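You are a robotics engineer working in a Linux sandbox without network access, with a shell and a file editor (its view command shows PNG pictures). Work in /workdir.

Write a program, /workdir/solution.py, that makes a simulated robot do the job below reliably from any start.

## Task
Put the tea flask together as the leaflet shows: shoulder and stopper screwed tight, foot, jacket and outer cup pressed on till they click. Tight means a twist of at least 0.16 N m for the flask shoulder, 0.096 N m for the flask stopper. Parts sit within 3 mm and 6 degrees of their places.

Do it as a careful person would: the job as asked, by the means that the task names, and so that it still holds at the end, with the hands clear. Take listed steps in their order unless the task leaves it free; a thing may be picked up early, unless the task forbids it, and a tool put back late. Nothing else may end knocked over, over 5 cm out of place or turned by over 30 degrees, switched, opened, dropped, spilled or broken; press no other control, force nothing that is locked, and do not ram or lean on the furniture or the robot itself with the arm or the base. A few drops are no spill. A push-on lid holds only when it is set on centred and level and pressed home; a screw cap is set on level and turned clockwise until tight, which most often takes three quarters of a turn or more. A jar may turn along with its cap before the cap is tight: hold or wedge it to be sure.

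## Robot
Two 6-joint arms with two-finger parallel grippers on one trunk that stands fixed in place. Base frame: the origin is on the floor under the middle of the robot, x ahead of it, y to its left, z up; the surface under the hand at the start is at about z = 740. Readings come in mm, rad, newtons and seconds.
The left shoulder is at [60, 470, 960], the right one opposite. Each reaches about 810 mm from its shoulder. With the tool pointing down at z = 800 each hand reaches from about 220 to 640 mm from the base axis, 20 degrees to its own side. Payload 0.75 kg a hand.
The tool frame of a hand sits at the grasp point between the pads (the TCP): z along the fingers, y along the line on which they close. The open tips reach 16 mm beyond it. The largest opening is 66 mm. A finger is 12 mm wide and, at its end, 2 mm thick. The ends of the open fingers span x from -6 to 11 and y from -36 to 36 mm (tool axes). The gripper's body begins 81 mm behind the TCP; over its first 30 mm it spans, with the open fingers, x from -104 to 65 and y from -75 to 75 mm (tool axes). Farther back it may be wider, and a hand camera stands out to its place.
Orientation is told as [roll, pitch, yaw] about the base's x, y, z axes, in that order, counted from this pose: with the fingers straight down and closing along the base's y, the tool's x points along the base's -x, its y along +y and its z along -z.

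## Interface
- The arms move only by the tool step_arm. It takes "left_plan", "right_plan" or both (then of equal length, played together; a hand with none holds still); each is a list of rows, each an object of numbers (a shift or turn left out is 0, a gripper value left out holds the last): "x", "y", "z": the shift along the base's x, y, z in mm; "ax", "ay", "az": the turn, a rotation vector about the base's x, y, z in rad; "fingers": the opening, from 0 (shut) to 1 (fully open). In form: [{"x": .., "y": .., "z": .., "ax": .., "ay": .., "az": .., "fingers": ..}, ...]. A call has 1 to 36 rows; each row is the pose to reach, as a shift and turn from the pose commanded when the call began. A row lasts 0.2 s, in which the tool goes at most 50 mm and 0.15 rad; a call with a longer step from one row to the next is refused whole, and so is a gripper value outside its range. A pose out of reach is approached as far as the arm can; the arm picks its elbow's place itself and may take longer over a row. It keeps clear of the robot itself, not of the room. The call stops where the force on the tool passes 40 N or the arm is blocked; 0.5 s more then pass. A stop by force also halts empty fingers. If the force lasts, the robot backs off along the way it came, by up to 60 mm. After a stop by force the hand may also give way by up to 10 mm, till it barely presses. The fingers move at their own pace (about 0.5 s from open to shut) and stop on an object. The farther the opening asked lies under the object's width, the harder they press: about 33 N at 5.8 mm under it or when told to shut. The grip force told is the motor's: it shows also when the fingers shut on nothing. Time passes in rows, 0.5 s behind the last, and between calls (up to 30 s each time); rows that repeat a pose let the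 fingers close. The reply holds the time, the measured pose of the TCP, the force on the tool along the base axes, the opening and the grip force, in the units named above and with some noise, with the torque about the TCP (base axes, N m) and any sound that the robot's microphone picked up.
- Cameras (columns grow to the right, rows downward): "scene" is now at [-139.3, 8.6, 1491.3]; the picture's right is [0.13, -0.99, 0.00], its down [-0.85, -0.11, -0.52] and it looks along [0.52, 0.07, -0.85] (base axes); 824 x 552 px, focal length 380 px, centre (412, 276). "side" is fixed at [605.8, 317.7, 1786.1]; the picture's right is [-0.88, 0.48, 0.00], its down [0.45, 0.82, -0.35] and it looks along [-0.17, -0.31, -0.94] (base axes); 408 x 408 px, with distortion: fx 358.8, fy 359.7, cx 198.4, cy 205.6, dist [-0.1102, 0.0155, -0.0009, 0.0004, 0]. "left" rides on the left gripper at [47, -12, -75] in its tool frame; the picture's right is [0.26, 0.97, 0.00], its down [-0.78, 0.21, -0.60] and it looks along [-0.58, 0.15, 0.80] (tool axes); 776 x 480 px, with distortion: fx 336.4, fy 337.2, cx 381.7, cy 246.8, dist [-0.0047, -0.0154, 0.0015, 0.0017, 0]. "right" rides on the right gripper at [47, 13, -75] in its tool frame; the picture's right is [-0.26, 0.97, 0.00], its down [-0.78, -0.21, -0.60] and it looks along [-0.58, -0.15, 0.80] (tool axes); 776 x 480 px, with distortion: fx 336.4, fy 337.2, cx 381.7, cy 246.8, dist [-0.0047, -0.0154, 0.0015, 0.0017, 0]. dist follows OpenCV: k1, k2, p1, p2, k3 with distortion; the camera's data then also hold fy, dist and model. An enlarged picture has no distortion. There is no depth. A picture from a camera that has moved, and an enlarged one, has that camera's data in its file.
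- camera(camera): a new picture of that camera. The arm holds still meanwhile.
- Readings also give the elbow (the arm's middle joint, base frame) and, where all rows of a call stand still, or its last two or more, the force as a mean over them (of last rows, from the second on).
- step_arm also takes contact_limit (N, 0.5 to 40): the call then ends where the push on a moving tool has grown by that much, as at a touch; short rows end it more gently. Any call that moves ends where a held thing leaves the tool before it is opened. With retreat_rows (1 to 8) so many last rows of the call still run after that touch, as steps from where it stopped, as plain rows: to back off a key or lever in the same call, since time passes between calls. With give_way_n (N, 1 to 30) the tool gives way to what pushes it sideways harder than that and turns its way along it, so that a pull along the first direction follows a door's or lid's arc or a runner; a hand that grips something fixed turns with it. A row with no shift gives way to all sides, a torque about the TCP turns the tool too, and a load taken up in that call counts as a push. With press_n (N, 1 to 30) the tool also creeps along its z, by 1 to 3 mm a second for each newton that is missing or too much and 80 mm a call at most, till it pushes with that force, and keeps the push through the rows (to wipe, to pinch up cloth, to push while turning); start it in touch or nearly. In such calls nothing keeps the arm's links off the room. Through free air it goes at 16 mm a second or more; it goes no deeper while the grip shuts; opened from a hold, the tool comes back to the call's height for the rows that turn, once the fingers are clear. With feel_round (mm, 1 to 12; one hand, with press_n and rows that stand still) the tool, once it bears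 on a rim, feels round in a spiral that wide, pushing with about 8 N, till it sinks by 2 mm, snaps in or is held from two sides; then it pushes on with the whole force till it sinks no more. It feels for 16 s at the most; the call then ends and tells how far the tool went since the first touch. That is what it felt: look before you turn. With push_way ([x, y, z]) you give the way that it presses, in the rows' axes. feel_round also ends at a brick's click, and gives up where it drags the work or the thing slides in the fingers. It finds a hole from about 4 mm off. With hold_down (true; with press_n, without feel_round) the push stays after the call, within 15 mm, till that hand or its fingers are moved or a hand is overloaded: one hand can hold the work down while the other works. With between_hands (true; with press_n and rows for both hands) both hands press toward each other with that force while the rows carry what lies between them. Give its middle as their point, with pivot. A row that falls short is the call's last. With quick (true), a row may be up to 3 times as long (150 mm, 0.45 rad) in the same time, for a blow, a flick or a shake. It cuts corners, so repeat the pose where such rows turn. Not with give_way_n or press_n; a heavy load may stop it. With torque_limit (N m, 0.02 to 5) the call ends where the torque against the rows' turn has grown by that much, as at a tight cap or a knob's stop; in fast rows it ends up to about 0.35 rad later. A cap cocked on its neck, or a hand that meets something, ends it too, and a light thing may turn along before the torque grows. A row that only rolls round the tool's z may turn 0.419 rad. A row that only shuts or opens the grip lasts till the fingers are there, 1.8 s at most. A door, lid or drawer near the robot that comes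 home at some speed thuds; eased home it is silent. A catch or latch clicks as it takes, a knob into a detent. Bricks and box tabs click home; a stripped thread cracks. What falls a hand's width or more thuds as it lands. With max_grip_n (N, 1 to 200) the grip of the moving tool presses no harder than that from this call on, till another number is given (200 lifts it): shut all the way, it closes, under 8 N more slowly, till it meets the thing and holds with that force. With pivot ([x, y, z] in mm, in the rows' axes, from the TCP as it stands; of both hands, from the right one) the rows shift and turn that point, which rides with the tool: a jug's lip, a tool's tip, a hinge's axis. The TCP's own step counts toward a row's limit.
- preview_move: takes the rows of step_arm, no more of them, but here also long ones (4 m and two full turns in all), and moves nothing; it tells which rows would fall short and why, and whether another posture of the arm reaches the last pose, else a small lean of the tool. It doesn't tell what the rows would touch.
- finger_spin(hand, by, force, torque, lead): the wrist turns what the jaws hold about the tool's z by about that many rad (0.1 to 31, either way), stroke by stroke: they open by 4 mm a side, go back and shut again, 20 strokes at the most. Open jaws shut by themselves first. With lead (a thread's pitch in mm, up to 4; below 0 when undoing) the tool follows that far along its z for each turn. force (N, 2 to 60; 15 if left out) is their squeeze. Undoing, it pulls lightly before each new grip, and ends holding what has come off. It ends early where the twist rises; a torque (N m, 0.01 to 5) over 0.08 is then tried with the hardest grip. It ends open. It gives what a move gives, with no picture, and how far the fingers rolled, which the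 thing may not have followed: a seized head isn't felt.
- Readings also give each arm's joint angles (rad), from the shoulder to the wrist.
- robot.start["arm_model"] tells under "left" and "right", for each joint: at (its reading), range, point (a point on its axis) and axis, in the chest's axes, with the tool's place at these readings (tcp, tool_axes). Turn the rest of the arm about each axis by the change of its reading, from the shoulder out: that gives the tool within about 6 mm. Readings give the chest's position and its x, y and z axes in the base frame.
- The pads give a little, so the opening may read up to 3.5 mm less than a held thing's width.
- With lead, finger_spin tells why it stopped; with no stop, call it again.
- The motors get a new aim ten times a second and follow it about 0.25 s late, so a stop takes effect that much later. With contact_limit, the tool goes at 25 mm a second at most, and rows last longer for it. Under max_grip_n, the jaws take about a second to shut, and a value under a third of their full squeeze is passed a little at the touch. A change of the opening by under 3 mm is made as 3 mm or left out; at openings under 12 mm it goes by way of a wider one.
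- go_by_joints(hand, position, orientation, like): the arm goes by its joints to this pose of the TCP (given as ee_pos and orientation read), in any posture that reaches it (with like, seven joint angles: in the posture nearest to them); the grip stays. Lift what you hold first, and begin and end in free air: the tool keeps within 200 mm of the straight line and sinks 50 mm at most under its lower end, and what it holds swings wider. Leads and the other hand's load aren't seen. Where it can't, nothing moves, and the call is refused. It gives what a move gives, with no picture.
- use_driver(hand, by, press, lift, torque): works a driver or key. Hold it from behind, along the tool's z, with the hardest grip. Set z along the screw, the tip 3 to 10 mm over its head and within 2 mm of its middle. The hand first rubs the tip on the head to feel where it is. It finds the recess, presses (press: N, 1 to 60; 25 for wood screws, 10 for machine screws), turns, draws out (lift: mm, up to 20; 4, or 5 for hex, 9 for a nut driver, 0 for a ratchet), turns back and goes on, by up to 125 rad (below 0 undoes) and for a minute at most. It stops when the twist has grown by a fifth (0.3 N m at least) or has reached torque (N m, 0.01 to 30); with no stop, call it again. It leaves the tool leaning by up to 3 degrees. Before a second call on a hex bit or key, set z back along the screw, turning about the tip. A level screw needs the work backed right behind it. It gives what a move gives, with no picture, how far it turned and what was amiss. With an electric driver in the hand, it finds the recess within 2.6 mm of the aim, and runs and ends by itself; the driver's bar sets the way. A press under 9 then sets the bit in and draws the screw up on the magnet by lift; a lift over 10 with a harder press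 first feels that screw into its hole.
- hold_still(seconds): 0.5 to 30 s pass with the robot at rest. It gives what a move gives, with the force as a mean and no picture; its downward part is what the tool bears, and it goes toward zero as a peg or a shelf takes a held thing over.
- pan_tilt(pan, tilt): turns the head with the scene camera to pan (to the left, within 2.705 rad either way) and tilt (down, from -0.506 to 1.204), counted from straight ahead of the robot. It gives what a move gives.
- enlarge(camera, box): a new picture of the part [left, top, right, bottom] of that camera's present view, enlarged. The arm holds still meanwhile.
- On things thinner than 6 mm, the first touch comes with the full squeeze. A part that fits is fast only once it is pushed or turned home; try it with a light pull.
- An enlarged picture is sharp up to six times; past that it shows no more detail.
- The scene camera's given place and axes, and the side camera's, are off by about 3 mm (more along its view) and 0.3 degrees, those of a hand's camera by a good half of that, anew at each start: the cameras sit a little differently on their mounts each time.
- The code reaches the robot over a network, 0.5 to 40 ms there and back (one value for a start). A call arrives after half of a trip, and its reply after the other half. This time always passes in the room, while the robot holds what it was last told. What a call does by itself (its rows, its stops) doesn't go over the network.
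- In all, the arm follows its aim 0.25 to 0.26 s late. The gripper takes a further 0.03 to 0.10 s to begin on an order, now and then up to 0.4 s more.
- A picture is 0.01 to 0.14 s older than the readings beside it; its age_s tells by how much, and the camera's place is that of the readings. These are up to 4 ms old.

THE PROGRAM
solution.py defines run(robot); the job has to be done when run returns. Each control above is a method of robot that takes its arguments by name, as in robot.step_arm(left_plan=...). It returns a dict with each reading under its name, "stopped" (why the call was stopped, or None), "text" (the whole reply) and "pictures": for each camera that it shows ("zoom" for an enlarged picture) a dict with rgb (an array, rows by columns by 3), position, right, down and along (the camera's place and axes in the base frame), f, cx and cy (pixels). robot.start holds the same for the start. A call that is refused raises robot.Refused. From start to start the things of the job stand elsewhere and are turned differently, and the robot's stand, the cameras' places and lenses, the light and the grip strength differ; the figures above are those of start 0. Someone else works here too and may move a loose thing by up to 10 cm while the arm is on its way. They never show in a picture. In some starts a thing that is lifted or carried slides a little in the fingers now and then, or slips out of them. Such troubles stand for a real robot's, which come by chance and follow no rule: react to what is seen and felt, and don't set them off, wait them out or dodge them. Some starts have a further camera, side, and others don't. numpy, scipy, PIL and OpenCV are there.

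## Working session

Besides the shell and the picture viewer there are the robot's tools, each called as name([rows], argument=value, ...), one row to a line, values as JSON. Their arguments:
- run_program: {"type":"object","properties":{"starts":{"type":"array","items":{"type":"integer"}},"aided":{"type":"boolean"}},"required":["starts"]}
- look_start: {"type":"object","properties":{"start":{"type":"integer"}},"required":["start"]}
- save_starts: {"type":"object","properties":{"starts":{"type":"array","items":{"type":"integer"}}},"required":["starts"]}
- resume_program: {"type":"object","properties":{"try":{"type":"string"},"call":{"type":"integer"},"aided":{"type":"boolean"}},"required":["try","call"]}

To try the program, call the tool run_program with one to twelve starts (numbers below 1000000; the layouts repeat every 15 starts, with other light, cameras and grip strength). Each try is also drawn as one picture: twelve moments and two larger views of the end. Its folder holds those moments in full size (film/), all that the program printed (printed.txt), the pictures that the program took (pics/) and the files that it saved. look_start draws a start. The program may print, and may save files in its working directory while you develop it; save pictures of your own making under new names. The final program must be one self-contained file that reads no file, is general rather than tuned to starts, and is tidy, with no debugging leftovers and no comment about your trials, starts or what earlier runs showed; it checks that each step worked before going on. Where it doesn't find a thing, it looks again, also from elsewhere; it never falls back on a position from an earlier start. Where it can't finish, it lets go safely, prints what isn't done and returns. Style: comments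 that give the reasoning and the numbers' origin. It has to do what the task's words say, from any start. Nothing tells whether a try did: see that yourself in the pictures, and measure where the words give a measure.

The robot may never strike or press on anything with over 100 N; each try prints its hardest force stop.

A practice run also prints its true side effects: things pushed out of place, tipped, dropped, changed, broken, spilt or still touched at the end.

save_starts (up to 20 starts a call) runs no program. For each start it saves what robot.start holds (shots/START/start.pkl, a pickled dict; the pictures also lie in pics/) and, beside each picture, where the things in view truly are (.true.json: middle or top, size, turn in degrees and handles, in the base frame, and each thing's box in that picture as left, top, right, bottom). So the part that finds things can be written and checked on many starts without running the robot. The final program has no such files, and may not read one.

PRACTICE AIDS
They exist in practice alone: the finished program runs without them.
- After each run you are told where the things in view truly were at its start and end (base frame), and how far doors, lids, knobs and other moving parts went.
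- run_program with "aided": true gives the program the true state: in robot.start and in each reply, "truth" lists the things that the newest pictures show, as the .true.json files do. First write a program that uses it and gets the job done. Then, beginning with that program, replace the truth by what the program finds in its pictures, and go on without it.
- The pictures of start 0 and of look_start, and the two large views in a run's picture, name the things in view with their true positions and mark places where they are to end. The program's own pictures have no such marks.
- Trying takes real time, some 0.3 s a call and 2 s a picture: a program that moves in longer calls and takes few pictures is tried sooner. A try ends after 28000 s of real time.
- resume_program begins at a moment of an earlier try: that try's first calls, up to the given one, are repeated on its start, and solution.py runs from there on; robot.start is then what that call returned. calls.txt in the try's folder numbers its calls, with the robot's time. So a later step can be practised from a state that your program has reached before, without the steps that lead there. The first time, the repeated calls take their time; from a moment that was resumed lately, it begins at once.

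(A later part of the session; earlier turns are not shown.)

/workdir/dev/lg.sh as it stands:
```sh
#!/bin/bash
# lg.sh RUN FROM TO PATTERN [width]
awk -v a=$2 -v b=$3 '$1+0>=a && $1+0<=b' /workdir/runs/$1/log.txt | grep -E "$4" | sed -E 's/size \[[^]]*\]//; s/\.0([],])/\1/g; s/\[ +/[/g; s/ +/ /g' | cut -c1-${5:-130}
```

```bash
cd /workdir/dev; for r in 030_start3 030_start0; do echo == $r; ./lg.sh $r 0 9999 "FLIPPED|RIGHTED|TROUBLE|ferry" 170; ls /workdir/runs/$r | tr '\n' ' '; done
```

```text
== 030_start3
18 ferry outer cup left lean 43.00 [427.60 261.73 766.00] -> [429.36 553.75 768.00]
55 ferry outer cup left lean 37.00 [402.38 545.15 768.00] -> [338.00 614.00 740.00]
80 FLIPPED outer cup True TRUE [337, 617, 766] tilt 180 yaw -98.0 z [740, 792]
80 ferry outer cup left lean 0.00 [335.60 613.74 766.00] -> [426.00 614.00 740.00]
105 ferry jacket left lean 0.00 [351.44 385.81 771.76] -> [503.45 409.46 770.00]
129 ferry jacket left lean 0.00 [425.96 389.79 771.76] -> [503.16 410.85 770.00]
153 ferry jacket left lean 0.00 [424.22 394.43 771.76] -> [503.14 410.96 770.00]
177 ferry jacket left lean 0.00 [425.58 393.75 771.76] -> [503.04 411.38 770.00]
201 ferry jacket left lean 0.00 [426.75 393.98 771.76] -> [502.96 411.76 770.00]
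226 FLIPPED foot None TRUE [300, 509, 755] tilt 0 yaw 32.0 z [740, 770]
226 ferry cushion left lean 48.00 [519.92 208.46 752.00] -> [437.57 265.18 759.30]
261 ferry cushion left lean 37.00 [425.93 255.63 759.30] -> [338.00 174.00 740.00]
288 FLIPPED cushion True TRUE [338, 181, 753] tilt 178 yaw -19.0 z [740, 766]
288 ferry inner cup left lean 48.00 [408.75 -107.42 763.50] -> [461.56 215.20 764.00]
331 ferry inner cup left lean 37.00 [453.62 195.77 764.00] -> [448.00 196.00 740.00]
359 FLIPPED inner cup True TRUE [407, -106, 764] tilt 0 yaw -96.0 z [740, 787]
359 ferry stopper right lean 53.00 [621.25 -30.49 753.00] -> [449.50 7.09 758.70]
402 ferry stopper left lean 48.00 [453.49 18.01 758.70] -> [426.00 504.00 740.00]
416 TROUBLE stopper the fingers missed the stopper
428 ferry stopper left lean 37.00 [446.64 17.60 758.74] -> [448.00 240.00 740.00]
438 TROUBLE stopper the fingers missed the stopper
450 ferry stopper left lean 48.00 [445.91 16.87 758.72] -> [426.00 240.00 740.00]
467 TROUBLE stopper the fingers missed the stopper
479 ferry stopper left lean 43.00 [445.78 14.60 758.72] -> [426.00 284.00 740.00]
514 TROUBLE stopper the fingers missed the stopper
526 ferry stopper left lean 15.00 [454.66 15.19 758.73] -> [451.14 161.39 758.44]
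541 TROUBLE stopper the fingers missed the stopper
553 FLIPPED stopper None TRUE [620, -29, 753] tilt 0 yaw 54.0 z [740, 766]
559 ferry outer cup left lean 43.00 [424.86 613.33 766.00] -> [405.73 624.61 768.00]
595 ferry outer cup left lean 43.00 [381.46 613.93 768.00] -> [382.00 614.00 740.00]
621 TROUBLE outer cup the hand does not get round the outer cup
633 ferry outer cup left lean 37.00 [383.22 614.96 767.66] -> [448.00 614.00 740.00]
663 RIGHTED outer cup True TRUE [426, 617, 766] tilt 180 yaw -104.0 z [740, 792]
663 RIGHTED foot True TRUE [300, 509, 755] tilt 0 yaw 32.0 z [740, 770]
663 RIGHTED cushion True TRUE [338, 181, 753] tilt 178 yaw -19.0 z [740, 766]
677 TROUBLE inner cup the inner cup is nowhere to be seen
699 TROUBLE inner cup the inner cup is nowhere to be seen
721 TROUBLE inner cup the inner cup is nowhere to be seen
743 TROUBLE inner cup the inner cup is nowhere to be seen
765 TROUBLE inner cup the inner cup is nowhere to be seen
787 TROUBLE inner cup the inner cup is nowhere to be seen
795 RIGHTED inner cup None TRUE [407, -106, 764] tilt 0 yaw -96.0 z [740, 787]
795 ferry stopper right lean 37.00 [456.95 14.02 758.73] -> [448.00 20.00 740.00]
830 RIGHTED stopper True TRUE [620, -29, 753] tilt 0 yaw 54.0 z [740, 766]
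calls.txt ck_flipped.pkl film.png log.txt o overview18.pkl overview261.pkl overview331.pkl overview402.pkl overview428.pkl overview450.pkl overview479.pkl overview526.pkl overview55.pkl overview553.pkl overview559.pkl overview595.pkl overview633.pkl overview685.pkl overview707.pkl overview729.pkl overview751.pkl overview773.pkl overview795.pkl printed.txt solution.py start.pkl trace.pkl == 030_start0
18 ferry inner cup right lean 43.00 [446.18 -169.41 763.50] -> [463.94 -129.27 764.00]
53 ferry inner cup left lean 43.00 [449.03 -113.87 764.00] -> [272.00 86.00 740.00]
82 FLIPPED inner cup True TRUE [280, 88, 763] tilt 180 yaw 163.0 z [740, 787]
82 ferry foot left lean 0.00 [531.90 208.01 755.00] -> [470.00 328.00 740.00]
108 ferry cushion left lean 53.00 [626.19 156.76 752.00] -> [522.26 490.71 759.30]
141 ferry cushion left lean 37.00 [514.83 481.14 759.30] -> [448.00 548.00 740.00]
168 FLIPPED cushion True TRUE [453, 545, 752] tilt 180 yaw -109.0 z [740, 764]
168 ferry shoulder right lean 57.00 [287.29 -46.62 767.00] -> [410.64 81.83 769.20]
calls.txt film.png log.txt o overview141.pkl overview18.pkl overview205.pkl overview53.pkl printed.txt replies.pkl solution.py start.pkl trace.pkl 
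```

```bash
cd /workdir/dev; cat src/25_parts.py src/80_fit.py src/55_eyes.py
```

```text
# ------------------------------------------------------------------- parts


class Part:
    """A part of the flask. Its frame has the origin in the middle of its base and z up its axis.

    section  its outline, measured from enlarged pictures
    seat     the height of its base over the table in the finished flask
    gates    heights of its base at which it is lined up, the last 3 mm over the narrowest entry
    host     the part on which it is centred
    pinch    the point between the pads, how far that lies behind the fingertips, the width there
    squeeze  the grip force in N: low for rubber and foam, which would bulge
    push     the most force in N that it may take to go home
    twist    the torque in N m that makes it tight, if it is screwed on
    wall     the wall's thickness, if it can be carried by that
    neck     the like of pinch for a long part that stands and is taken from above
    prod     the opening at which two fingertips can push it down from above

    T is its pose, None while unknown; taken and source are the last grip on it and where it lay
    then; goal is its pose at the flask's base, once it has been carried there; fallen tells that
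    it may lie any way up, and fast that it has clicked or is tight.
    """

    def __init__(self, name, section, seat=0.0, gates=(), host=None, pinch=None, squeeze=200, push=10,
                 twist=0.0, click=False, eye=None, wall=0.0, neck=None, prod=0.0):
        self.name, self.seat, self.gates, self.host = name, seat, gates, host
        self.shapes = [Lathe(section)] + ([eye] if eye else [])
        self.radius, self.height = self.shapes[0].radius, self.shapes[0].height
        self.base = 2 * max(radius for radius, height in section if height < 8)
        self.pinch, self.behind, self.width = pinch or (None, 0, 0)
        self.squeeze, self.push, self.twist, self.click = squeeze, push, twist, click
        self.wall, self.neck, self.prod, self.long = wall, neck, prod, self.height > 100
        self.T = self.taken = self.source = self.goal = None
        self.fallen = self.fast = False

    @property
    def centre(self):
        return carried(self.T, self.height / 2 * Z)

    @property
    def axis(self):
        return self.T[:3, 2]

    @property
    def excess(self):
        """How far it is above its seat."""
        return self.T[2, 3] - TABLE - self.seat

    @property
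    def entered(self):
        return self.T[2, 3] - TABLE < self.gates[-1] - 5

    def resting(self, R):
        """Its pose when it is turned like that and rests on the table, its middle over the origin."""
        height = self.height / 2 if abs(R[2, 2]) > 0.7 else self.radius - 0.5
        return pose((TABLE + height) * Z - R @ (self.height / 2 * Z), R)

    def body(self, shift=0.0, twist=0.0):
        return Body(self.shapes, self.T, shift, twist, self.height / 2 * Z)

    def skin(self):
        """Points on the cylinders that enclose it."""
        return np.array([shape.at + shape.radius * level(angle) + z * Z for shape in self.shapes
                         for z in np.linspace(0, shape.height, int(shape.height / 25) + 2)
                         for angle in np.arange(10) * np.pi / 5])

    def distances(self, points):
        """From the points to those cylinders."""
        P, found = carried(inv(self.T), points), []
        for shape in self.shapes:
            out = np.hypot(P[..., 0] - shape.at[0], P[..., 1] - shape.at[1]) - shape.radius
            over = np.abs(P[..., 2] - shape.height / 2) - shape.height / 2
            found.append(np.where((out > 0) & (over > 0), np.hypot(out, over), np.maximum(out, over)))
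        return np.min(found, 0)


class Lump(Part):
    """Something low that is no part of the flask, as the box round these points of the table."""

    def __init__(self, points, height):
        middle, size, angle = cv2.minAreaRect(points[:, :2].astype('f4'))
        self.half = np.r_[size, height] / 2
        super().__init__('lump', [(0, 0), (max(size) / 2, 0), (max(size) / 2, height), (0, height)])
        self.T = pose([*middle, TABLE], turn(angle * DEG * Z))

    def distances(self, points):
        out = np.abs(carried(inv(self.T), points) - self.half * Z) - self.half
        return norm(out.clip(0), axis=-1) + out.max(-1).clip(None, 0)


def flask_parts():
    """In the leaflet's order. Push fits take up to 25 N, so 32 N may be used on them."""
    return [
        # The boot is wider than the hand opens: it is pinched by its wall.
        Part('boot', [(0, 0), (33.7, 0), (34.5, .8), (34.5, 12.2), (33.7, 13), (31, 13), (30, 12), (30, 4), (0, 4)],
             squeeze=10, wall=4.5),
        Part('foot', [(0, 0), (28.7, 0), (29.5, .8), (29.5, 16), (26.3, 16), (26.3, 28.5), (24.8, 30), (22, 30),
                      (20.8, 28.8), (20.8, 16), (0, 16)],
             4, (16,), 'boot', ((0, 0, 25.5), 5.5, 52.6), push=32, click=True),
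        Part('cushion', [(0, 0), (19, 0), (19.8, .8), (19.8, 23.2), (19, 24), (8.5, 24), (5.3, 20.5), (5.3, 3), (0, 3)],
             20, (37,), 'foot', ((0, 0, 20), 4, 39.6), squeeze=12),
        Part('liner', [(0, 0), (4.5, 0), (4.5, 15), (17, 15), (23.3, 21), (23.3, 144.2), (21.6, 150), (16.2, 150),
                       (16.2, 170), (13.4, 170), (13.4, 25), (0, 25)],
             30, (47,), 'cushion', ((0, 0, 88), 12, 46.6), push=32, neck=((0, 0, 161), 8, 32.4)),
        Part('jacket', [(27, 0), (29.3, 0), (29.3, 118), (32.5, 119), (32.5, 121), (29.3, 122), (29.3, 146),
                        (26, 146), (26, 158), (24.5, 158), (24.5, 144), (27, 144)],
             20, (205, 185, 140, 100, 63, 37), 'liner', ((0, 0, 92), 12, 58.6), push=32, click=True,
             neck=((0, 0, 154), 5, 52)),
        # So is the loop: it is taken by its eye.
        Part('loop', [(31.5, 0), (33.2, 0), (34, .8), (34, 15.2), (33.2, 16), (31, 16), (30, 15), (30, 1.5)],
             142, (182, 169), 'jacket', ((47.5, 0, 9), 6, 33), wall=4, prod=62,
             eye=Lathe([(11.5, 0), (15.7, 0), (16.5, .8), (16.5, 15.2), (15.7, 16), (11.5, 16)], (47.5, 0, 0))),
        # Gripped from outside, the gasket would go oval.
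        Part('gasket', [(17.2, 0), (21.7, 0), (22.5, .8), (22.5, 9.2), (21.7, 10), (17.2, 10)],
             180, (204,), 'liner', squeeze=10, push=32, wall=5.3, prod=37),
        Part('strainer', [(0, 0), (11.5, 0), (12.8, 1.5), (12.8, 46), (16.4, 46), (16.4, 53), (15.4, 54),
                          (11.8, 54), (11.8, 2), (0, 2)],
             155, (203,), 'liner', ((0, 0, 50.5), 3.5, 32.8), squeeze=15),
        Part('shoulder', [(26.5, 0), (29.7, 0), (29.7, 30), (20.5, 30), (20.5, 53), (19.5, 54), (17.5, 54),
                          (16.5, 53), (16.5, 26), (26.5, 26)],
             166, (194, 181), 'jacket', ((0, 0, 46.5), 9, 41), twist=0.16),
        Part('stopper', [(0, 0), (14.5, 0), (15.8, 1.3), (15.8, 10), (19.2, 10), (19.2, 26), (0, 26)],
             211, (224,), 'shoulder', ((0, 0, 21), 5.5, 38.4), twist=0.096),
        Part('inner cup', [(22, 0), (24.5, 0), (24.5, 45.5), (23, 47), (0, 47), (0, 44), (22, 44)],
             195.5, (240, 223), 'shoulder', ((0, 0, 37), 10, 49), squeeze=15),
        Part('outer cup', [(26, 0), (28.5, 0), (28.5, 50.5), (27, 52), (0, 52), (0, 49), (26, 49)],
             195, (246,), 'inner cup', ((0, 0, 40), 12, 57), push=32, click=True, prod=26)]

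# ----------------------------------------------------------------- fitting

# mm per rad: both threads go down 4 mm a turn, for a turn and a half.
LEAD = 4 / (2 * np.pi)


class Fitter(Handler):
    """The left hand puts every part in. The right one lends it a view from the side, and holds
    the flask while it screws."""

    def watch(self, height):
        """Brings the right hand's camera to look at the flask at that height, from nearly level,
        through the gap between its open fingers. Tells whether it had to move."""
        if self.watching is not None and abs(self.watching - height) < 45:
            return False
        arm, middle = self.right, self.bench.site + height * Z
        camera = self.eyes.mounts[arm.name][:3, 3]
        options = []
        for aside, lean, distance in itertools.product((0, 15, -15, 30, -30), (46, 38, 30, 22), (225, 260)):
            R = tool_axes(bearing(middle - arm.shoulder) + aside * DEG, lean * DEG)
            T = pose(middle - R @ (camera + distance * unit(TIP - camera)), R)
            options.append((0.1 * abs(aside) + 0.3 * (46 - lean) + 0.05 * distance, T))
        T = cheapest(options, lambda T: self.bench.rate(arm, [T], OPEN))[0]
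        if T is None:
            raise Trouble('the right hand finds no place to look from')
        self.travel(arm, T)
        if arm.opening < OPEN - 3:
            arm.fingers(OPEN)
        self.watching = height
        return True

    def inspect(self, part, height, reach):
        """Measures the part, which may be `reach` mm off, and its host from two sides."""
        bench, host = self.bench, self.bench[part.host]
        moved = self.watch(height)
        middle = bench.site + (height + 5) * Z
        wide = moved or reach > 25
        views = [self.eyes.from_hand(self.right, middle, 220 if wide else 160, *((8, 2.5 * DEG) if wide else (1.5, 0.4 * DEG))),
                 self.eyes.from_head(middle, 200)]
        flask = self.flask(middle, slide=12 if reach > 25 else 3)
        loose = part.body(reach / 2, min(reach / 3, 3 + reach / 10) * DEG)
        others = self.neighbours(middle, [part, *bench.built])
        if reach > 25:
            search(views[1:], [flask], [loose, *others], [(flask, flask, on_table(20))])
        search(views, [flask, loose], others, [(flask, views[0], sideways(views[0], 35 if wide else 6)),
                                               (loose, loose, reach * np.eye(3))])
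        # Nothing can lie under its seat: such a fit has taken the wrong edges.
        sunk = TABLE + part.seat - loose.T[2, 3]
        if sunk > 3:
            loose = Body(part.shapes, shifted(loose.T, (sunk + 1) * loose.T[:3, 2]), 2, 2 * DEG, loose.middle)
            search(views, [flask, loose], others, [(loose, loose, 4 * np.eye(3))])
        # The host has some play of its own; the liner, which stands on its pip, may lean.
        slid, lean = flask.offset()[:3], (2 * DEG, 2 * DEG, 0) if host.name == 'liner' else 0
        bodies = [Body(host.shapes, shifted(host.T, slid), (1, 1, 0.5), lean), loose]
        if len(bench.built) > 1:
            flask = self.flask(middle, host)
            flask.T = shifted(flask.T, slid)
            bodies.append(flask)
        fit(views, bodies, others, (4, 3, 2, 1.4, 1, 1))
        supports = np.array([[view.support(body, bodies + others) for body in (loose, flask)] for view in views])
        show(f'inspect {part.name}', views, bodies, others)  #dbg
        log('inspect', part.name, 'flask', flask.offset()[:2], 'host', bodies[0].offset()[:2], 'loose', loose.offset()[:3], loose.offset()[3:] / DEG, 'cam', views[0].offset()[:3], views[0].offset()[3:] / DEG, supports[..., 0].ravel(), supports[..., 1].ravel().astype(int), 'H', np.array([v.support(bodies[0], bodies + others) for v in views]).ravel(), angle_between(bodies[0].T[:3, 2], Z) / DEG)  #dbg
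        if supports[0, 0, 1] == 0 or (supports[..., 0] < 0.5)[supports[..., 1] > 20].any():
            if reach > 25:
                raise Trouble(f'the {part.name} cannot be made out at the flask')
            return self.inspect(part, height, 32)
        bench.slide_flask(flask.offset()[:3])
        host.T, part.T = shifted(bodies[0].T, -bodies[0].offset()[2] * Z), loose.T
        self.eyes.learn(self.right, views[0])
        if moved:
            self.right.remember(middle)
        if self.left.held:
            self.left.learn(part.T @ inv(self.left.grip))
            self.left.grip = inv(self.left.T) @ part.T

    def in_line(self, part, height):
        """The part's pose at that height, in line with its host. The liner may lean a little:
        what goes over it follows the line from its mouth to the foot."""
        host = self.bench[part.host]
        top = carried(host.T, host.height * Z)
        axis = unit(top - self.bench['foot'].T[:3, 3]) if host.name == 'liner' else Z
        base = top + min(TABLE + height - top[2], 0) * axis
        return pose(np.r_[base[:2], TABLE + height], turn_onto(part.axis, axis) @ part.T[:3, :3])

    def line_up(self, part, height, tolerance):
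        arm = self.left
        for attempt in range(9):
            goal = self.in_line(part, height)
            miss, tilt = part.T[:3, 3] - goal[:3, 3], angle_between(part.axis, goal[:3, 2])
            log('  line', height, miss, tilt / DEG, arm.force)  #dbg
            if norm(miss[:2]) < tolerance * (1 + attempt / 8) and abs(miss[2]) < 2 + tolerance and tilt < 1.5 * tolerance * DEG:
                return
            if abs(miss[2]) < 1.5:
                goal[2, 3] = part.T[2, 3]
            arm.home_in(goal @ inv(arm.grip), arm.grip[:3, 3], tolerance + 1.5 * Z, free_yaw=not part.wall)
            self.inspect(part, height, 5)
        raise Trouble(f'the {part.name} does not come in line')

    def sink(self, part):
        """Lowers the part from its last gate till it bears, in small steps past the rim under it.
        Tells whether it has passed that."""
        arm, gate = self.left, part.gates[-1]
        rim = part.T[2, 3] - TABLE - gate + 3
        borne = self.lower(arm, np.arange(rim - 1, rim + 7, 1.8))
        if part.name == 'loop':
            # Held by its eye, it tips with hardly any force if its far side lands on the rim.
            self.inspect(part, gate - 10, 6)
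            log('loop tips', angle_between(part.axis, Z) / DEG, true(part))  #dbg
            if angle_between(part.axis, Z) > 2.8 * DEG:
                return False
        # A ring that is held by its wall goes no farther, for the fingertip inside it meets the rim.
        if part.pinch and not borne:
            self.lower(arm, np.r_[np.arange(part.excess, 1, -5)[::-1], part.excess + np.array([2.5, 5, 7.5])])
        self.inspect(part, (gate + part.seat) / 2, 5)
        log('landed', part.name, part.excess, true(part))  #dbg
        return part.entered

    def enter(self, part):
        """Brings the part through its narrowest entry. The clearance of about 1 mm is little more
        than the arm's play, so where the part lands on the rim it is lifted and lined up anew."""
        arm, gate = self.left, part.gates[-1]
        for _ in range(6):
            self.line_up(part, gate, 0.8)
            arm.remember(part.centre)
            if self.sink(part):
                return
            arm.slide(shifted(arm.T, 6 * Z))
            self.inspect(part, gate, 5)
        raise Trouble(f'the {part.name} does not go in')

    def offer(self, part):
        """Carries the part over the flask and lowers it in till it bears."""
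        arm = self.left
        goal, hover = self.bench.mounting(part, arm.grip)[0], part.gates[0] + 15
        if goal is None:
            raise Trouble(f'the left hand has no room to put the {part.name} in')
        part.goal = goal
        self.travel(arm, shifted(goal, hover * Z) @ inv(arm.grip))
        if not part.long:
            self.check_grip(arm)
        self.inspect(part, hover - 10, 24 if part.long else 18)
        self.line_up(part, hover, 6)
        for gate in part.gates[:-1]:
            self.line_up(part, gate, 2.0 if part.long else 1.3)
        self.enter(part)

    def press(self, arm, most, travel):
        """Pushes straight down, harder and harder, following the part as it goes in, till it has
        gone that far, has clicked, or bears `most` N. Friction takes up to 15 N of what is ordered."""
        line = arm.tool(arm.aim)
        top, push, last = arm.T[2, 3], 0, arm.T[2, 3]
        for _ in range(30):
            if arm.T[2, 3] > last - 1:
                push += 3.5
            if push > most + 15 or arm.force[2] > most or 'snap' in arm.heard or top - arm.T[2, 3] > travel:
                break
            last = arm.T[2, 3]
            arm.bear(shifted(line, (last - line[2, 3]) * Z), push)
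            log('  press', push, arm.T[:3, 3] - line[:3, 3], arm.force)  #dbg
        arm.bear(shifted(line, (arm.T[2, 3] - line[2, 3]) * Z), 1)

    def push_down(self, part):
        """Pushes a part home with two fingertips, one on either side of its axis. A ring that is
        held at one side cocks and jams; pushed like this it slides."""
        arm, R = self.left, tool_axes(VIEW_HEADING)
        way = max(part.excess + part.radius * norm(part.axis[:2]) + 4, 12)
        T = pose(np.r_[carried(part.T, part.height * Z)[:2], TABLE + part.seat + part.height + way] - R @ TIP, R)
        self.close_in(arm, part, Grip(0, inv(part.T) @ T, part.prod - 18, 0))
        self.lower(arm, np.arange(2, way + 3, 2.5))
        self.press(arm, part.push, arm.T[2, 3] - T[2, 3] + way + 2)
        part.fast = part.click and 'snap' in arm.heard
        reach, short = 5 + max(part.excess, 0), carried(arm.T, TIP)[2] - TABLE - part.seat - part.height
        if short < max(part.excess / 2, 4):
            part.T = self.in_line(part, part.seat)
        arm.slide(shifted(T, 15 * Z))
        self.inspect(part, part.seat + 10, reach)

    def straighten(self, part):
        """Sets a long part upright that leans in its seat. The push keeps the flask from going along."""
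        arm = self.left
        start, base, way = arm.T, part.T[:3, 3], turn_vector(turn_onto(part.axis, Z))
        for share in np.linspace(0, 1, int(norm(way) / (1.5 * DEG)) + 2):
            arm.bear(turned(start, turn(share * way), base), 12)
            log('  straighten', share, part.axis, arm.force)  #dbg

    def hold_flask(self):
        """The right hand takes the jacket from the side, under the loop."""
        grip = self.bench.plan_hold()
        if grip is None:
            raise Trouble('the right hand has no room to hold the flask')
        self.grasp(self.right, self.bench['jacket'], grip)
        self.right.held = None

    def stroke(self, part):
        """Turns the wrist clockwise, following the thread down, till the part is tight or the wrist
        runs out. Gives the angle and whether it is tight: that is at twice the twist asked, on top
        of the 0.08 N m that the wrist's friction may read as. At the thread's end the twist rises
        by 3 N m a rad, so the steps are small wherever that may be near."""
        arm, angle, tight = self.left, 0.0, False
        while not tight and arm.aim[5] < HIGHEST[5] - 0.2:
            step = 0.06 if angle < 0.3 or arm.moment[2] > 0.13 else 0.2
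            q = arm.solve(shifted(arm.tool(arm.aim), -LEAD * step * Z), arm.aim)
            arm.follow([arm.aim, q + step * np.eye(6)[5]], touching=True)
            angle, tight = angle + step, arm.moment[2] > 2 * part.twist + 0.08
            if arm.moment[2] > 0.13: log('  turn', angle, arm.force, arm.moment[2], true(part))  #dbg
        return angle, tight

    def screw(self, part):
        """Screws the part on while the right hand holds the flask. The open hand sags as the wrist
        goes back, so each new grip is found with the camera. A fingertip that rubs feels like a
        tight thread: the part counts as tight only when it also resists a new grip at once."""
        arm, grip = self.left, part.taken
        self.hold_flask()
        arm.held = None
        for _ in range(6):
            angle, tight = self.stroke(part)
            part.fast = tight and angle < 1
            part.T = self.in_line(part, part.seat + max(part.excess - LEAD * angle, 0))
            arm.fingers(opening_for(grip.width))
            log('stroke', angle, tight, part.excess, true(part))  #dbg
            if part.fast:
                break
            arm.swing([np.r_[arm.aim[:5], LOWEST[5] + 0.3]])
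            part.T = pose(part.T[:3, 3], tool_axes(bearing(-arm.T[:, 0])) @ grip.tool[:3, :3].T)
            self.sight(arm, part, 10)
            self.steer(arm, part, grip, 0, 1.1)
            arm.fingers(0)
        self.let_go(self.right, 40)

    def drive_home(self, part, give=1.5):
        """Screws or presses the part that has entered to its seat, and lets it go. Under a push
        the fingers may go that much farther than the part."""
        arm = self.left
        if part.twist:
            self.screw(part)
        elif part.click:
            self.press(arm, part.push, part.excess + 8)
            part.fast = 'snap' in arm.heard
        elif part.excess > 1.3 and not part.wall:
            self.press(arm, part.push, part.excess + give)
        self.let_go(arm, part.taken.depth + (20 if part.long else 0))
        doubt, part.T = abs(part.excess), shifted(part.T, max(-part.excess, 0) * Z)
        self.inspect(part, part.seat + 10, 6 + doubt)

    def seated(self, part):
        """The task allows 3 mm and 6 degrees; the pictures are good to about 1 mm and 1 degree.
        A part that is down at its seat is centred by it. The liner has to be more exact: the
        jacket goes over it, and the gasket and strainer rest on it."""
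        aside, tilt = norm((part.T - self.in_line(part, part.seat))[:2, 3]), angle_between(part.axis, Z)
        log('seated?', part.name, aside, part.excess, tilt / DEG, part.fast, true(part))  #dbg
        if part.click or part.twist:
            return part.fast and abs(part.excess) < 2.5
        high, askew = (1.5, 1.4) if part.long else (2.3, 5)
        return aside < 4.2 and -2.5 < part.excess < high and tilt < askew * DEG
# ----------------------------------------------------------------- cameras

# The ranges of x and y in which things are looked for.
AREA = (200, 860), (-450, 760)


class Eyes:
    """Takes enlarged pictures, which have no distortion. The scene camera, once aimed, stays
    still and sets the frame in which everything else is measured."""

    def __init__(self, robot, arms):
        self.robot, self.arms, self.lenses, self.mounts = robot, arms, {}, {}
        for arm in arms:
            self.lenses[arm.name] = robot.camera(camera=arm.name)['pictures'][arm.name]
            self.mounts[arm.name] = inv(arm.read_pose) @ camera_pose(self.lenses[arm.name])
        self.aim_head(np.array([470.0, 150.0, TABLE + 40]))

    def aim_head(self, point):
        sight = point - self.robot.camera(camera='scene')['pictures']['scene']['position']
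        self.robot.pan_tilt(pan=float(bearing(sight)), tilt=float(np.arctan2(-sight[2], norm(sight[:2]))))
        self.robot.hold_still(seconds=1)
        self.lenses['scene'] = self.robot.camera(camera='scene')['pictures']['scene']

    def enlarge(self, name, T, middle, size):
        """A picture that is size mm high at the point, and has it in the middle if it can."""
        lens = self.lenses[name]
        frame = np.array(lens['rgb'].shape[1::-1])
        seen = carried(inv(T), middle)
        half = frame / 2 * np.clip(size * lens['f'] / max(seen[2], 1) / frame[1], 1 / 6, 0.96)
        centre = np.clip([lens['cx'], lens['cy']] + lens['f'] * seen[:2] / max(seen[2], 1), half, frame - half)
        box = np.r_[centre - half, centre + half].round().astype(int).tolist()
        return self.robot.enlarge(camera=name, box=box)['pictures']['zoom']

    @staticmethod
    def blockers(arms):
        """The pieces of the robot that may be in the way of a look."""
        bodies = [Body([Slab(TABLE, (0, DECK_FRONT + 5), (-700, 700), DECK_TOP)], pose())]
        for arm in arms:
            elbow, wrist, _ = arm.links(arm.q)
            bodies.append(Body(hand_slabs(arm.opening), arm.T))
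            for a, b, radius in ((wrist, elbow, 45), (elbow, arm.shoulder, 70)):
                link = Lathe([(0, -radius), (radius, -radius), (radius, 340), (0, 340)])
                bodies.append(Body([link], pose(a, turn_onto(Z, unit(b - a)))))
        return bodies

    def from_head(self, middle, size):
        view = View(self.enlarge('scene', camera_pose(self.lenses['scene']), middle, size))
        view.blockers = self.blockers(self.arms)
        return view

    def overview(self):
        """The part of the table that the arms reach, in tiles enlarged 3.5 times and joined."""
        lens, zoom = self.lenses['scene'], 3.5
        frame = np.array(lens['rgb'].shape[1::-1])
        corners = View(lens).project(list(itertools.product(AREA[0], AREA[1], (TABLE, TABLE + 60))))[0]
        low, high = corners.min(0).clip(0), corners.max(0).clip(None, frame)
        centre, tile = zoom * ([lens['cx'], lens['cy']] - low), frame / zoom
        whole = np.zeros((*(zoom * (high - low)).astype(int)[::-1], 3), 'uint8')
        starts = [np.linspace(a, b - size, int((b - a) / (size - 6)) + 1) for a, b, size in zip(low, high, tile)]
        for start in itertools.product(*starts):
            box = np.r_[start, start + tile].round().astype(int).tolist()
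            piece = self.robot.enlarge(camera='scene', box=box)['pictures']['zoom']
            scale = zoom * lens['f'] / piece['f']
            place = np.c_[scale * np.eye(2), centre - 0.5 - scale * (np.array([piece['cx'], piece['cy']]) - 0.5)]
            cv2.warpAffine(piece['rgb'], place, whole.shape[1::-1], whole, borderMode=cv2.BORDER_TRANSPARENT)
        view = View(dict(lens, rgb=whole, f=zoom * lens['f'], cx=centre[0], cy=centre[1]))
        view.blockers = self.blockers(self.arms)
        return view

    def from_hand(self, arm, middle, size, shift=0.0, twist=0.0):
        mount = self.mounts[arm.name]
        T = arm.T @ mount
        view = View(self.enlarge(arm.name, T, middle, size), T, shift, twist, Body(hand_slabs(arm.opening)[:4], inv(mount)))
        view.blockers = self.blockers([other for other in self.arms if other is not arm])
        return view

    def learn(self, arm, view):
        arm.learn(view.T @ inv(self.mounts[arm.name]))

    def calibrate(self, arm):
        """A hand's camera sits a millimetre or two off its given place: its own fingers show how."""
        view = self.from_hand(arm, carried(arm.T, TIP), 500, 2.0, 0.003)
        view.hand, view.blockers = None, []
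        fingers = Body([finger_edges(arm.opening)], arm.T, middle=TIP)
        support = search([view], [fingers], [], [(fingers, view, sideways(view, 5))])
        show('calibrate', [view], [fingers])  #dbg
        log('calibrate', view.offset()[:3], support)  #dbg
        if support > 0.55:
            self.mounts[arm.name] = inv(arm.T) @ view.T
```

```bash
cd /workdir/dev; cat src/50_plan.py
```

```text
# ---------------------------------------------------------------- planning

# A way to take a part: the tool's pose in the part's frame and the width between the pads.
Grip = collections.namedtuple('Grip', 'cost tool width depth')
# The robot's own deck, in front of which the table begins; the robot keeps 15 mm off it by itself.
DECK_FRONT, DECK_TOP, DECK_GAP = 155.0, 860.0, 15.0
# The hand's body reaches 75 mm to each side: so much must be free round the flask, and more.
BEST_SITE, SITE_ROOM = np.array([385.0, 140.0, TABLE]), 90.0
# Room in mm round the hand: for work guided by a camera, and for blind moves.
NEAR, FAR = 11.0, 28.0


@functools.lru_cache
def hand_points(opening):
    """Points on the fingers, and on the rest of the hand."""
    skins = [slab.skin() for slab in hand_slabs(opening)]
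    return np.concatenate(skins[:2]), np.concatenate(skins[2:])


def pillar(place, radius, height):
    thing = Part('pillar', [(0, 0), (radius, 0), (radius, height), (0, height)])
    thing.T = pose([place[0], place[1], TABLE])
    return thing


def cheapest(options, rate):
    """The option with the least cost plus rating, and that sum. Options are (cost, option); the
    rating, which is slow to work out, is never negative, and infinite where it is of no use."""
    best, least = None, np.inf
    for cost, option in sorted(options, key=lambda pair: pair[0]):
        if cost >= least:
            break
        cost += rate(option)
        if cost < least:
            best, least = option, cost
    return best, least


def supposing(part, T, check):
    """What the check would give if the part lay at T, or were gone."""
    was, part.T = part.T, T
    outcome, part.T = check(), was
    return outcome


def grips(part, arm, to_mount):
    """The ways to take a part as it lies. Leaning the hand adds reach, at a cost."""
    found = []

    def add(cost, R, point, behind, width, depth):
        # What is to be screwed has to lie on the wrist's axis, a little off the pads' middle.
        T = pose(point - R @ (TIP * [not (to_mount and part.twist), 1, 1] - behind * Z), R)
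        found.append(Grip(cost, inv(part.T) @ T, width, depth))

    if abs(part.axis[2]) < 0.7:
        # On its side: across its axis, pitched along it or rolled round it.
        rolls, offsets = (0, 15, -15, 26, -26, 34, -34, 41, -41), (0, -35, 14, 42) if part.long and not to_mount else (0,)
        leans = list(itertools.product(range(-45, 46, 15) if part.long else [0], rolls))
        # To stand a short part up, the hand leans by half of the quarter turn before, and by half after.
        leans += [] if part.long else [(pitch, 0) for pitch in (18, -18, 37, -37, 43, -43, 48, -48, 53, -53)]
        for flip, (pitch, roll), offset in itertools.product((0, np.pi), leans, offsets):
            point = carried(part.T, part.pinch or part.height / 2 * Z) + offset * part.axis
            R = turn(roll * DEG * part.axis) @ tool_axes(bearing(part.axis) + flip, pitch * DEG)
            behind = part.behind if abs(roll) < 20 else 6
            if not to_mount or (part.long and abs(roll) < 20 and -0.55 < R[:, 2] @ part.axis < 0.05):
                add(0.25 * abs(roll) + 0.1 * abs(pitch) + 0.3 * abs(offset), R, point, behind, part.width, behind + 0.6 * part.radius)
        return found
    leans = (0,) if to_mount and (part.twist or part.click) else (0, 10, 20) if to_mount else (0, 12, 22, 30, 37, 43, 48, 53, 57)
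    outward = bearing(part.centre - arm.shoulder)
    # Inside a ring, a fingertip is in the way of what the ring goes over: it dips in only a little.
    eye, depth = part.shapes[-1].at.any(), 2.5 if to_mount else 5.0
    for lean, turn_by in itertools.product(leans, range(-165, 166, 15)):
        heading, cost = outward + turn_by * DEG, 0.3 * lean + 0.01 * abs(turn_by)
        R = tool_axes(heading, lean * DEG)
        if lean and abs(turn_by) > 45:
            continue
        if part.axis[2] < 0:
            # On its head: by its base, only to lay it on its side.
            if part.base < OPEN - 4 and not to_mount:
                add(cost, R, carried(part.T, 6 * Z), 4, part.base, 10)
            continue
        if part.pinch and not (eye and abs(R[:, 1] @ part.T[:3, 0]) > 0.25):
            # At the very end of the reach, the tips take only the top.
            height, behind = (part.pinch[2], part.behind) if lean < 45 else (max(part.pinch[2], part.height - 5.5), 3.5)
            add(cost, R, carried(part.T, (*part.pinch[:2], height)), behind, part.width, part.height - height + behind)
        for side in (1, -1) if part.wall and not (to_mount and part.pinch) else ():
            point = part.T[:3, 3] + side * (part.radius - part.wall / 2) * R[:, 1] + (part.height - depth + 2) * Z
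            if not eye or norm(point - carried(part.T, part.pinch)) > 38:
                add(cost + 3, R, point, 2, part.wall, depth)
    return found


def opening_for(width):
    return min(OPEN, width + 18)


class Bench:
    """What stands where on the table, and the room that leaves the arms.

    parts   the flask's parts        built  those that are in place, the boot first
    lumps   other, low things        walls  the ground taken by tall things, as a tree of points
    near    the least room asked     misses tool poses at which taking a part has gone wrong
    """

    def __init__(self, left, right):
        self.left, self.right = left, right
        self.parts, self.built, self.lumps, self.walls, self.chosen = flask_parts(), [], [], None, None
        self.near, self.misses = NEAR, []

    def __getitem__(self, name):
        return next(part for part in self.parts if part.name == name)

    @property
    def site(self):
        return self.parts[0].T[:3, 3] if self.built else self.chosen

    def things(self):
        return [thing for thing in self.parts + self.lumps if thing.T is not None]

    def loose(self):
        return [part for part in self.parts[len(self.built):] if part.T is not None]

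    def on_flask(self, part):
        return part is not self.parts[0] and bool(self.built) and norm((part.centre - self.site)[:2]) < 25

    def slide_flask(self, by):
        for part in self.built:
            part.T = shifted(part.T, by)

    def cloud(self, arm, postures, opening, load):
        """Points on the fingers with their load, on the rest of the hand, and along the forearm."""
        elbow, wrist, R = arm.links(postures)
        front, back = hand_points(round(opening))
        if load is not None:
            front = np.r_[front, load]
        tcp = (wrist + WRIST * R[..., 2])[:, None]
        forearm = wrist[:, None] + np.linspace(0, 1, 10)[:, None] * (elbow - wrist)[:, None]
        return tcp + front @ R.transpose(0, 2, 1), tcp + back @ R.transpose(0, 2, 1), forearm

    @staticmethod
    def load(part, grip):
        return None if part is None else carried(grip, part.skin())

    def room(self, arm, postures, opening, load=None, touching=(), away=(), also=(), alone=False):
        """The least distance of the arm from anything, for each posture. The fingers, which the
        camera guides, get by with less, and they and their load may be `touching` some things.
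        Things may be `away` by then, or `also` there; the other arm is away if this one is `alone`."""
        front, back, forearm = self.cloud(arm, postures, opening, load)
        other = self.right if arm is self.left else self.left
        clouds = self.cloud(other, [other.q], other.opening, self.load(other.held, other.grip))
        trees = [] if alone else [(cKDTree(np.r_[clouds[0][0], clouds[1][0]]), 8), (cKDTree(clouds[2][0]), 50)]
        least = np.full(len(postures), 99.0)
        for points, slack in ((front, 6), (back, 0), (forearm, -45)):
            height = points[..., 2]
            gaps = [np.maximum(points[..., 0] - DECK_FRONT, height - DECK_TOP) - DECK_GAP]
            if points is not front or not touching:
                gaps.append(height - TABLE)
            if self.walls is not None:
                gaps.append(np.maximum(self.walls.query(points[..., :2], distance_upper_bound=90)[0], height - 1030))
            gaps += [tree.query(points, distance_upper_bound=130)[0] - radius for tree, radius in trees]
            low, high = points.min((0, 1)) - 170, points.max((0, 1)) + 170
            for thing in [*self.things(), *also]:
                left_out = thing is arm.held or thing in away or (points is front and thing in touching)
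                if not left_out and (thing.centre > low).all() and (thing.centre < high).all():
                    gaps.append(thing.distances(points))
            least = np.minimum(least, np.min(gaps, (0, 2)) + slack)
        return least

    def rate(self, arm, poses, opening, **context):
        """How awkward a way through these tool poses is; infinite where it is not free."""
        fingers, rest = (carried(poses[0], points)[:, 2].min() - TABLE for points in hand_points(round(opening)))
        if fingers < 1.5 or rest < self.near:
            return np.inf
        postures = [arm.posture(T) for T in poses]
        if any(q is None for q in postures):
            return np.inf
        postures = np.array(postures)
        if np.ptp(postures[:, 3]) > 1.0:
            return np.inf
        room = self.room(arm, postures, opening, **context).min()
        # Corrections need play in the joints, and in the reach: the cameras may be 15 mm off.
        play, slack = np.minimum(postures - LOWEST, HIGHEST - postures).min(), arm.slack(postures).min()
        if min(room, slack / 2 + 5) < self.near:
            return np.inf
        return 0.5 * max(FAR - room, 0) + 40 * max(0.12 - play, 0) + 0.7 * max(22 - slack, 0) + 2 * np.abs(postures[:, 3]).max()

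    def rate_grip(self, arm, part, grip, **context):
        T, opening = part.T @ grip.tool, opening_for(grip.width)
        # A grip like one that has gone wrong is avoided, and not tried a third time.
        alike = sum(np.exp(-np.sum((difference(T, miss) / np.repeat([25, 0.4], 3)) ** 2)) for miss in self.misses)
        if alike > 1.5:
            return np.inf
        return 25 * alike + self.rate(arm, [T, backed(T, 25), backed(T, grip.depth + 35), shifted(T, 40 * Z)], opening,
                                      touching=[part], **context)

    def can_take(self, part, arms, later=False):
        """Now, or later, when the parts before it are in the flask."""
        before = self.parts[:self.parts.index(part)] if later else []
        flask = [pillar(self.site, 42, max(one.seat + one.height for one in before))] if before else []
        return any(self.rate_grip(arm, part, grip, away=before, also=flask, alone=True) < np.inf
                   for arm in arms for grip in grips(part, arm, False))

    def handy(self, part):
        """Whether the left hand can take it, and a short part so as to clear the table when that is stood up."""
        return any((part.long or carried(grip.tool, hand_points(OPEN)[1])[:, 2].min() > self.near)
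                   and self.rate_grip(self.left, part, grip, alone=True) < np.inf for grip in grips(part, self.left, False))

    def choose_site(self):
        """A place at which both hands can work at the flask's full height, and to which the fewest
        parts have to be moved. The boot lands up to 20 mm off, so a new place needs that margin."""
        def cost(site, margin):
            far = [norm((site - arm.shoulder)[:2]) for arm in (self.left, self.right)]
            lumps = [lump.distances(site) for lump in self.lumps]
            if not (395 + margin < far[0] < 500 - margin and far[1] < 750 - margin and site[0] > 300 + margin) or min(lumps + [99]) < 90:
                return np.inf
            crowd = sum(part.distances(site + 10 * Z) < SITE_ROOM + margin / 2 for part in self.loose()[1:])
            return 10 * crowd + 0.05 * norm(site - BEST_SITE) + margin / 2 - 3 * np.array_equal(site, self.chosen)
        grid = [np.array([x, y, TABLE]) for x in range(300, 520, 10) for y in range(0, 300, 10)]
        self.chosen = min([(np.r_[self.parts[0].T[:2, 3], TABLE], 0)] + [(site, 22) for site in grid], key=lambda one: cost(*one))[0]

    def in_the_way(self):
        """Parts that are too near the site, or that no hand could take with the flask standing."""
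        for part in self.loose()[1:]:
            if part.distances(self.site + 10 * Z) < SITE_ROOM or (
                    self.can_take(part, (self.left, self.right)) and not self.can_take(part, (self.left, self.right), later=True)):
                yield part

    def mounting(self, part, grip, **context):
        """The part's pose in the flask, turned so that the left hand, which holds it at `grip`,
        has room all the way down, and its fingers do not hide it from the cameras."""
        heights = np.linspace(part.seat, part.gates[0] + 15, 6)
        outward = bearing(self.site - self.left.shoulder)
        options = []
        for yaw in np.arange(24) * 15 * DEG:
            T = pose(self.site, turn(yaw * Z))
            R = T[:3, :3] @ grip[:3, :3].T
            heading = bearing(R[:, 2] if part.long else -R[:, 0])
            wanted = outward if part.long else VIEW_HEADING
            # The loop's eye is to point away from the right hand, which will hold the flask under it.
            eye = carried(T, part.shapes[-1].at) - self.site
            options.append((5 * angle_between(level(heading), level(wanted))
                            + 0.15 * max(eye @ unit(self.right.shoulder - self.site), 0), T))

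        def rate(T):
            poses = [shifted(T, h * Z) @ inv(grip) for h in heights]
            return self.rate(self.left, poses + [backed(poses[0], 70 if part.long else 35)], opening_for(part.width or part.wall),
                             load=self.load(part, grip), touching=self.built, **context)
        return cheapest(options, rate)

    def plan_mount(self, part):
        """A grip by which the left hand can take the part and put it in, or None."""
        def rate(grip):
            cost = self.rate_grip(self.left, part, grip, alone=True)
            # From straight above, a round part ends up in the fingers the same whatever the heading.
            kind = tuple(inv(grip.tool)[:3, 2:].round(1).ravel())
            if cost < np.inf and kind not in known:
                known[kind] = self.mounting(part, inv(grip.tool), away=[part], alone=True)[1]
            return cost + known.get(kind, 0)
        known = {}
        return cheapest([(grip.cost, grip) for grip in grips(part, self.left, True)], rate)[0]

    def plan_regrip(self, part):
        """A grip on a part that is in the flask: by its neck, or else the last grip on it, from
        the side on which there is room."""
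        if part.neck:
            point, behind, width = part.neck
            R = turn_onto(Z, part.axis) @ tool_axes(VIEW_HEADING)
            T = pose(carried(part.T, point) - R @ (TIP - behind * Z), R)
            return Grip(0, inv(part.T) @ T, width, part.height - point[2] + behind)
        T = self.mounting(part, inv(part.taken.tool), away=[part], alone=True)[0]
        if T is None:
            raise Trouble(f'the left hand has no room to take the {part.name} again')
        if len(part.shapes) == 1:
            part.T = pose(part.T[:3, 3], turn_onto(Z, part.axis) @ T[:3, :3])
        return part.taken

    def plan_hold(self, **context):
        """A grip for the right hand on the standing jacket, from the side and under the loop."""
        arm, jacket, options = self.right, self['jacket'], []
        for aside, lean, height in itertools.product(range(-40, 51, 10), (74, 82), (92, 84, 76, 68)):
            R = tool_axes(bearing(jacket.centre - arm.shoulder) + aside * DEG, lean * DEG)
            T = pose(carried(jacket.T, height * Z) - R @ (TIP - 10 * Z), R)
            options.append((0.1 * (abs(aside) + 92 - height), Grip(0, inv(jacket.T) @ T, jacket.width, 30)))
        return cheapest(options, lambda grip: self.rate(arm, [backed(jacket.T @ grip.tool, back) for back in (0, 30, 65)],
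                                                        OPEN, touching=self.built, **context))[0]

    def gap(self, points, but=()):
        """How far the points are from the nearest thing."""
        gaps = [thing.distances(points) for thing in self.things() if thing not in but]
        return np.min(gaps + [self.walls.query(points[..., :2])[0]] if self.walls is not None else gaps, 0)

    def places(self, part, arm, spots):
        """Free poses for the part, with costs: as it lies now but turned about the vertical, or,
        if it has fallen over, a quarter turn nearer to upright."""
        facing, skin = bearing(part.centre - arm.shoulder), part.skin()[::2]
        ways = [shifted(part.T, -part.centre * [1, 1, 0])]
        if not part.long and part.axis[2] < 0.7:
            ways.append(part.resting(turn_onto(part.axis, Z if part.axis[2] > -0.7 else -level(facing)) @ part.T[:3, :3]))
        options = [(cost + 0.02 * abs(more) + 30 * (way is not ways[-1]),
                    pose([*spot, 0], turn((bearing(spot - arm.shoulder[:2]) - facing + more * DEG) * Z)) @ way)
                   for cost, spot in spots for more in (0, 45, -45, 90, -90, 135, -135, 180) for way in ways]
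        gaps = self.gap(np.array([carried(T, skin) for _, T in options]), [part]).min(1)
        return [(cost + 0.3 * max(55 - gap, 0), T) for (cost, T), gap in zip(options, gaps) if gap > 22]

    def spots(self, part, reach):
        """Points of the table, with costs, that are well off the site and within reach of the left hand."""
        grid = np.array(list(itertools.product(range(272, 620, 22), range(-200, 620, 22))), float)
        far, apart = norm(grid - self.left.shoulder[:2], axis=1), norm(grid - self.site[:2], axis=1)
        apart -= part.height / 2 if part.long else part.radius
        cost = 0.01 * norm(grid - part.centre[:2], axis=1) + 0.04 * (far - 480).clip(0) + 0.15 * (150 - apart).clip(0)
        cost += 0.06 * (90 - norm(grid[:, None] - self.lanes()[:, :2], axis=2).min(1)).clip(0)
        return [(cost[i], grid[i]) for i in np.flatnonzero((apart > SITE_ROOM + 20) & (far > 290) & (far < reach))]

    def lanes(self):
        """Points of the table over which the arms lie low when they hold the flask from the side."""
        return np.array([self.site + far * level(bearing(arm.shoulder - self.site))
                         for arm in (self.left, self.right) for far in (120, 200)])

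    def hindrances(self, part, needed, possible):
        """The parts next to these points, each with spots that are well clear of them: first
        those without which the work would be possible, then the nearest."""
        others = [other for other in self.loose() if other is not part and other.distances(needed).min() < 115]
        for other in sorted(others, key=lambda other: (not supposing(other, None, possible), other.distances(needed).min())):
            yield other, [(cost, spot) for cost, spot in self.spots(other, 630) if norm(needed[:, :2] - spot, axis=1).min() > 160]

    def plan_ferry(self, part, spots, check):
        """An arm, a grip and a pose on one of the spots with which the check is passed, or None."""
        def rate(T):
            tool = T @ grip.tool
            cost = np.inf if len(refused) > 15 else self.rate(
                arm, [tool, shifted(tool, 40 * Z), backed(tool, grip.depth + 25)], opening_for(grip.width),
                touching=[part], away=[part], alone=True)
            # The part may land some way off: nearer to the deck, or farther from the left arm.
            for off, more in ((0 * X, np.inf), (-12 * X, 12), (12 * level(bearing(T[:3, 3] - self.left.shoulder)), 12)):
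                if cost < np.inf and not supposing(part, shifted(T, off), check):
                    refused.append(T)
                    return cost + more
            return cost

        options = sorted(((grip.cost + self.rate_grip(arm, part, grip, alone=True), arm, grip)
                          for arm in (self.left, self.right) for grip in grips(part, arm, False)), key=lambda option: option[0])
        if not spots:
            return None
        tried, places, best = collections.Counter(), {}, (np.inf, None)
        for cost, arm, grip in options:
            # Grips that lean alike reach alike: two of a kind are enough to try.
            kind, refused = (arm.name, round((part.T @ grip.tool)[2, 2], 2), *([] if part.long else grip.tool[2].round(1))), []
            tried[kind] += 1
            if cost < best[0] - 6 and tried[kind] <= 2:
                if arm not in places:
                    places[arm] = self.places(part, arm, spots)
                goal, more = cheapest(places[arm], rate)
                if cost + more < best[0]:
                    best = cost + more, (arm, grip, goal)
        return best[1]

    def route(self, arm, goal):
        """Postures that lead to the goal: straight there, or by way of ends lifted and drawn in."""
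        context = dict(opening=arm.opening, load=self.load(arm.held, arm.grip))
        ends = np.array([arm.aim, goal])
        end_room, end_places = self.room(arm, ends, **context), [arm.tool(q)[:3, 3] for q in ends]

        @functools.lru_cache
        def spare(a, b):
            way = np.linspace(a, b, int(np.abs(np.subtract(a, b)).max() / 0.05) + 2)
            _, wrist, R = arm.links(way)
            # Close to its ends a move may have as little room as they have.
            allowed = [room - 3 + 0.15 * norm(wrist + WRIST * R[..., 2] - place, axis=1)
                       for room, place in zip(end_room, end_places)]
            return (self.room(arm, way, **context) - np.minimum(np.min(allowed, 0), FAR)).min()

        def lifted(q):
            T, inward = arm.tool(q), -level(q[0])
            ways = [(h + abs(k), arm.posture(shifted(T, h * Z + k * inward))) for h, k in
                    ((60, 0), (120, 20), (40, 80), (180, 70), (120, 140), (250, 130), (320, 200), (160, -80))]
            ways = [(cost, [tuple(via)]) for cost, via in [*ways, (560, q - 0.6 * np.eye(6)[1])] if via is not None]
            # From behind the flask, the hand has to rise before it can be drawn in.
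            return [(0, [])] + ways + [(cost + 40, first + via) for _, first in ways[1:2] for cost, via in ways[3:]]

        start, goal = tuple(arm.aim), tuple(goal)
        options = [(a + b, [start, *first, *last[::-1], goal]) for a, first in lifted(arm.aim) for b, last in lifted(ends[1])]

        def rate(stops):
            lack = -min(spare(a, b) for a, b in zip(stops, stops[1:]))
            return np.inf if lack > 10 else 100 * max(lack, 0)
        stops = cheapest(options, rate)[0]
        if stops is None:
            raise Trouble(f'the {arm.name} arm has no free way')
        return [np.array(stop) for stop in stops[1:]]


# The scene camera looks along +x and the right hand's along about 60 degrees: with this heading
# of the left hand both see between its fingers and past its own camera.
VIEW_HEADING = 40 * DEG
```

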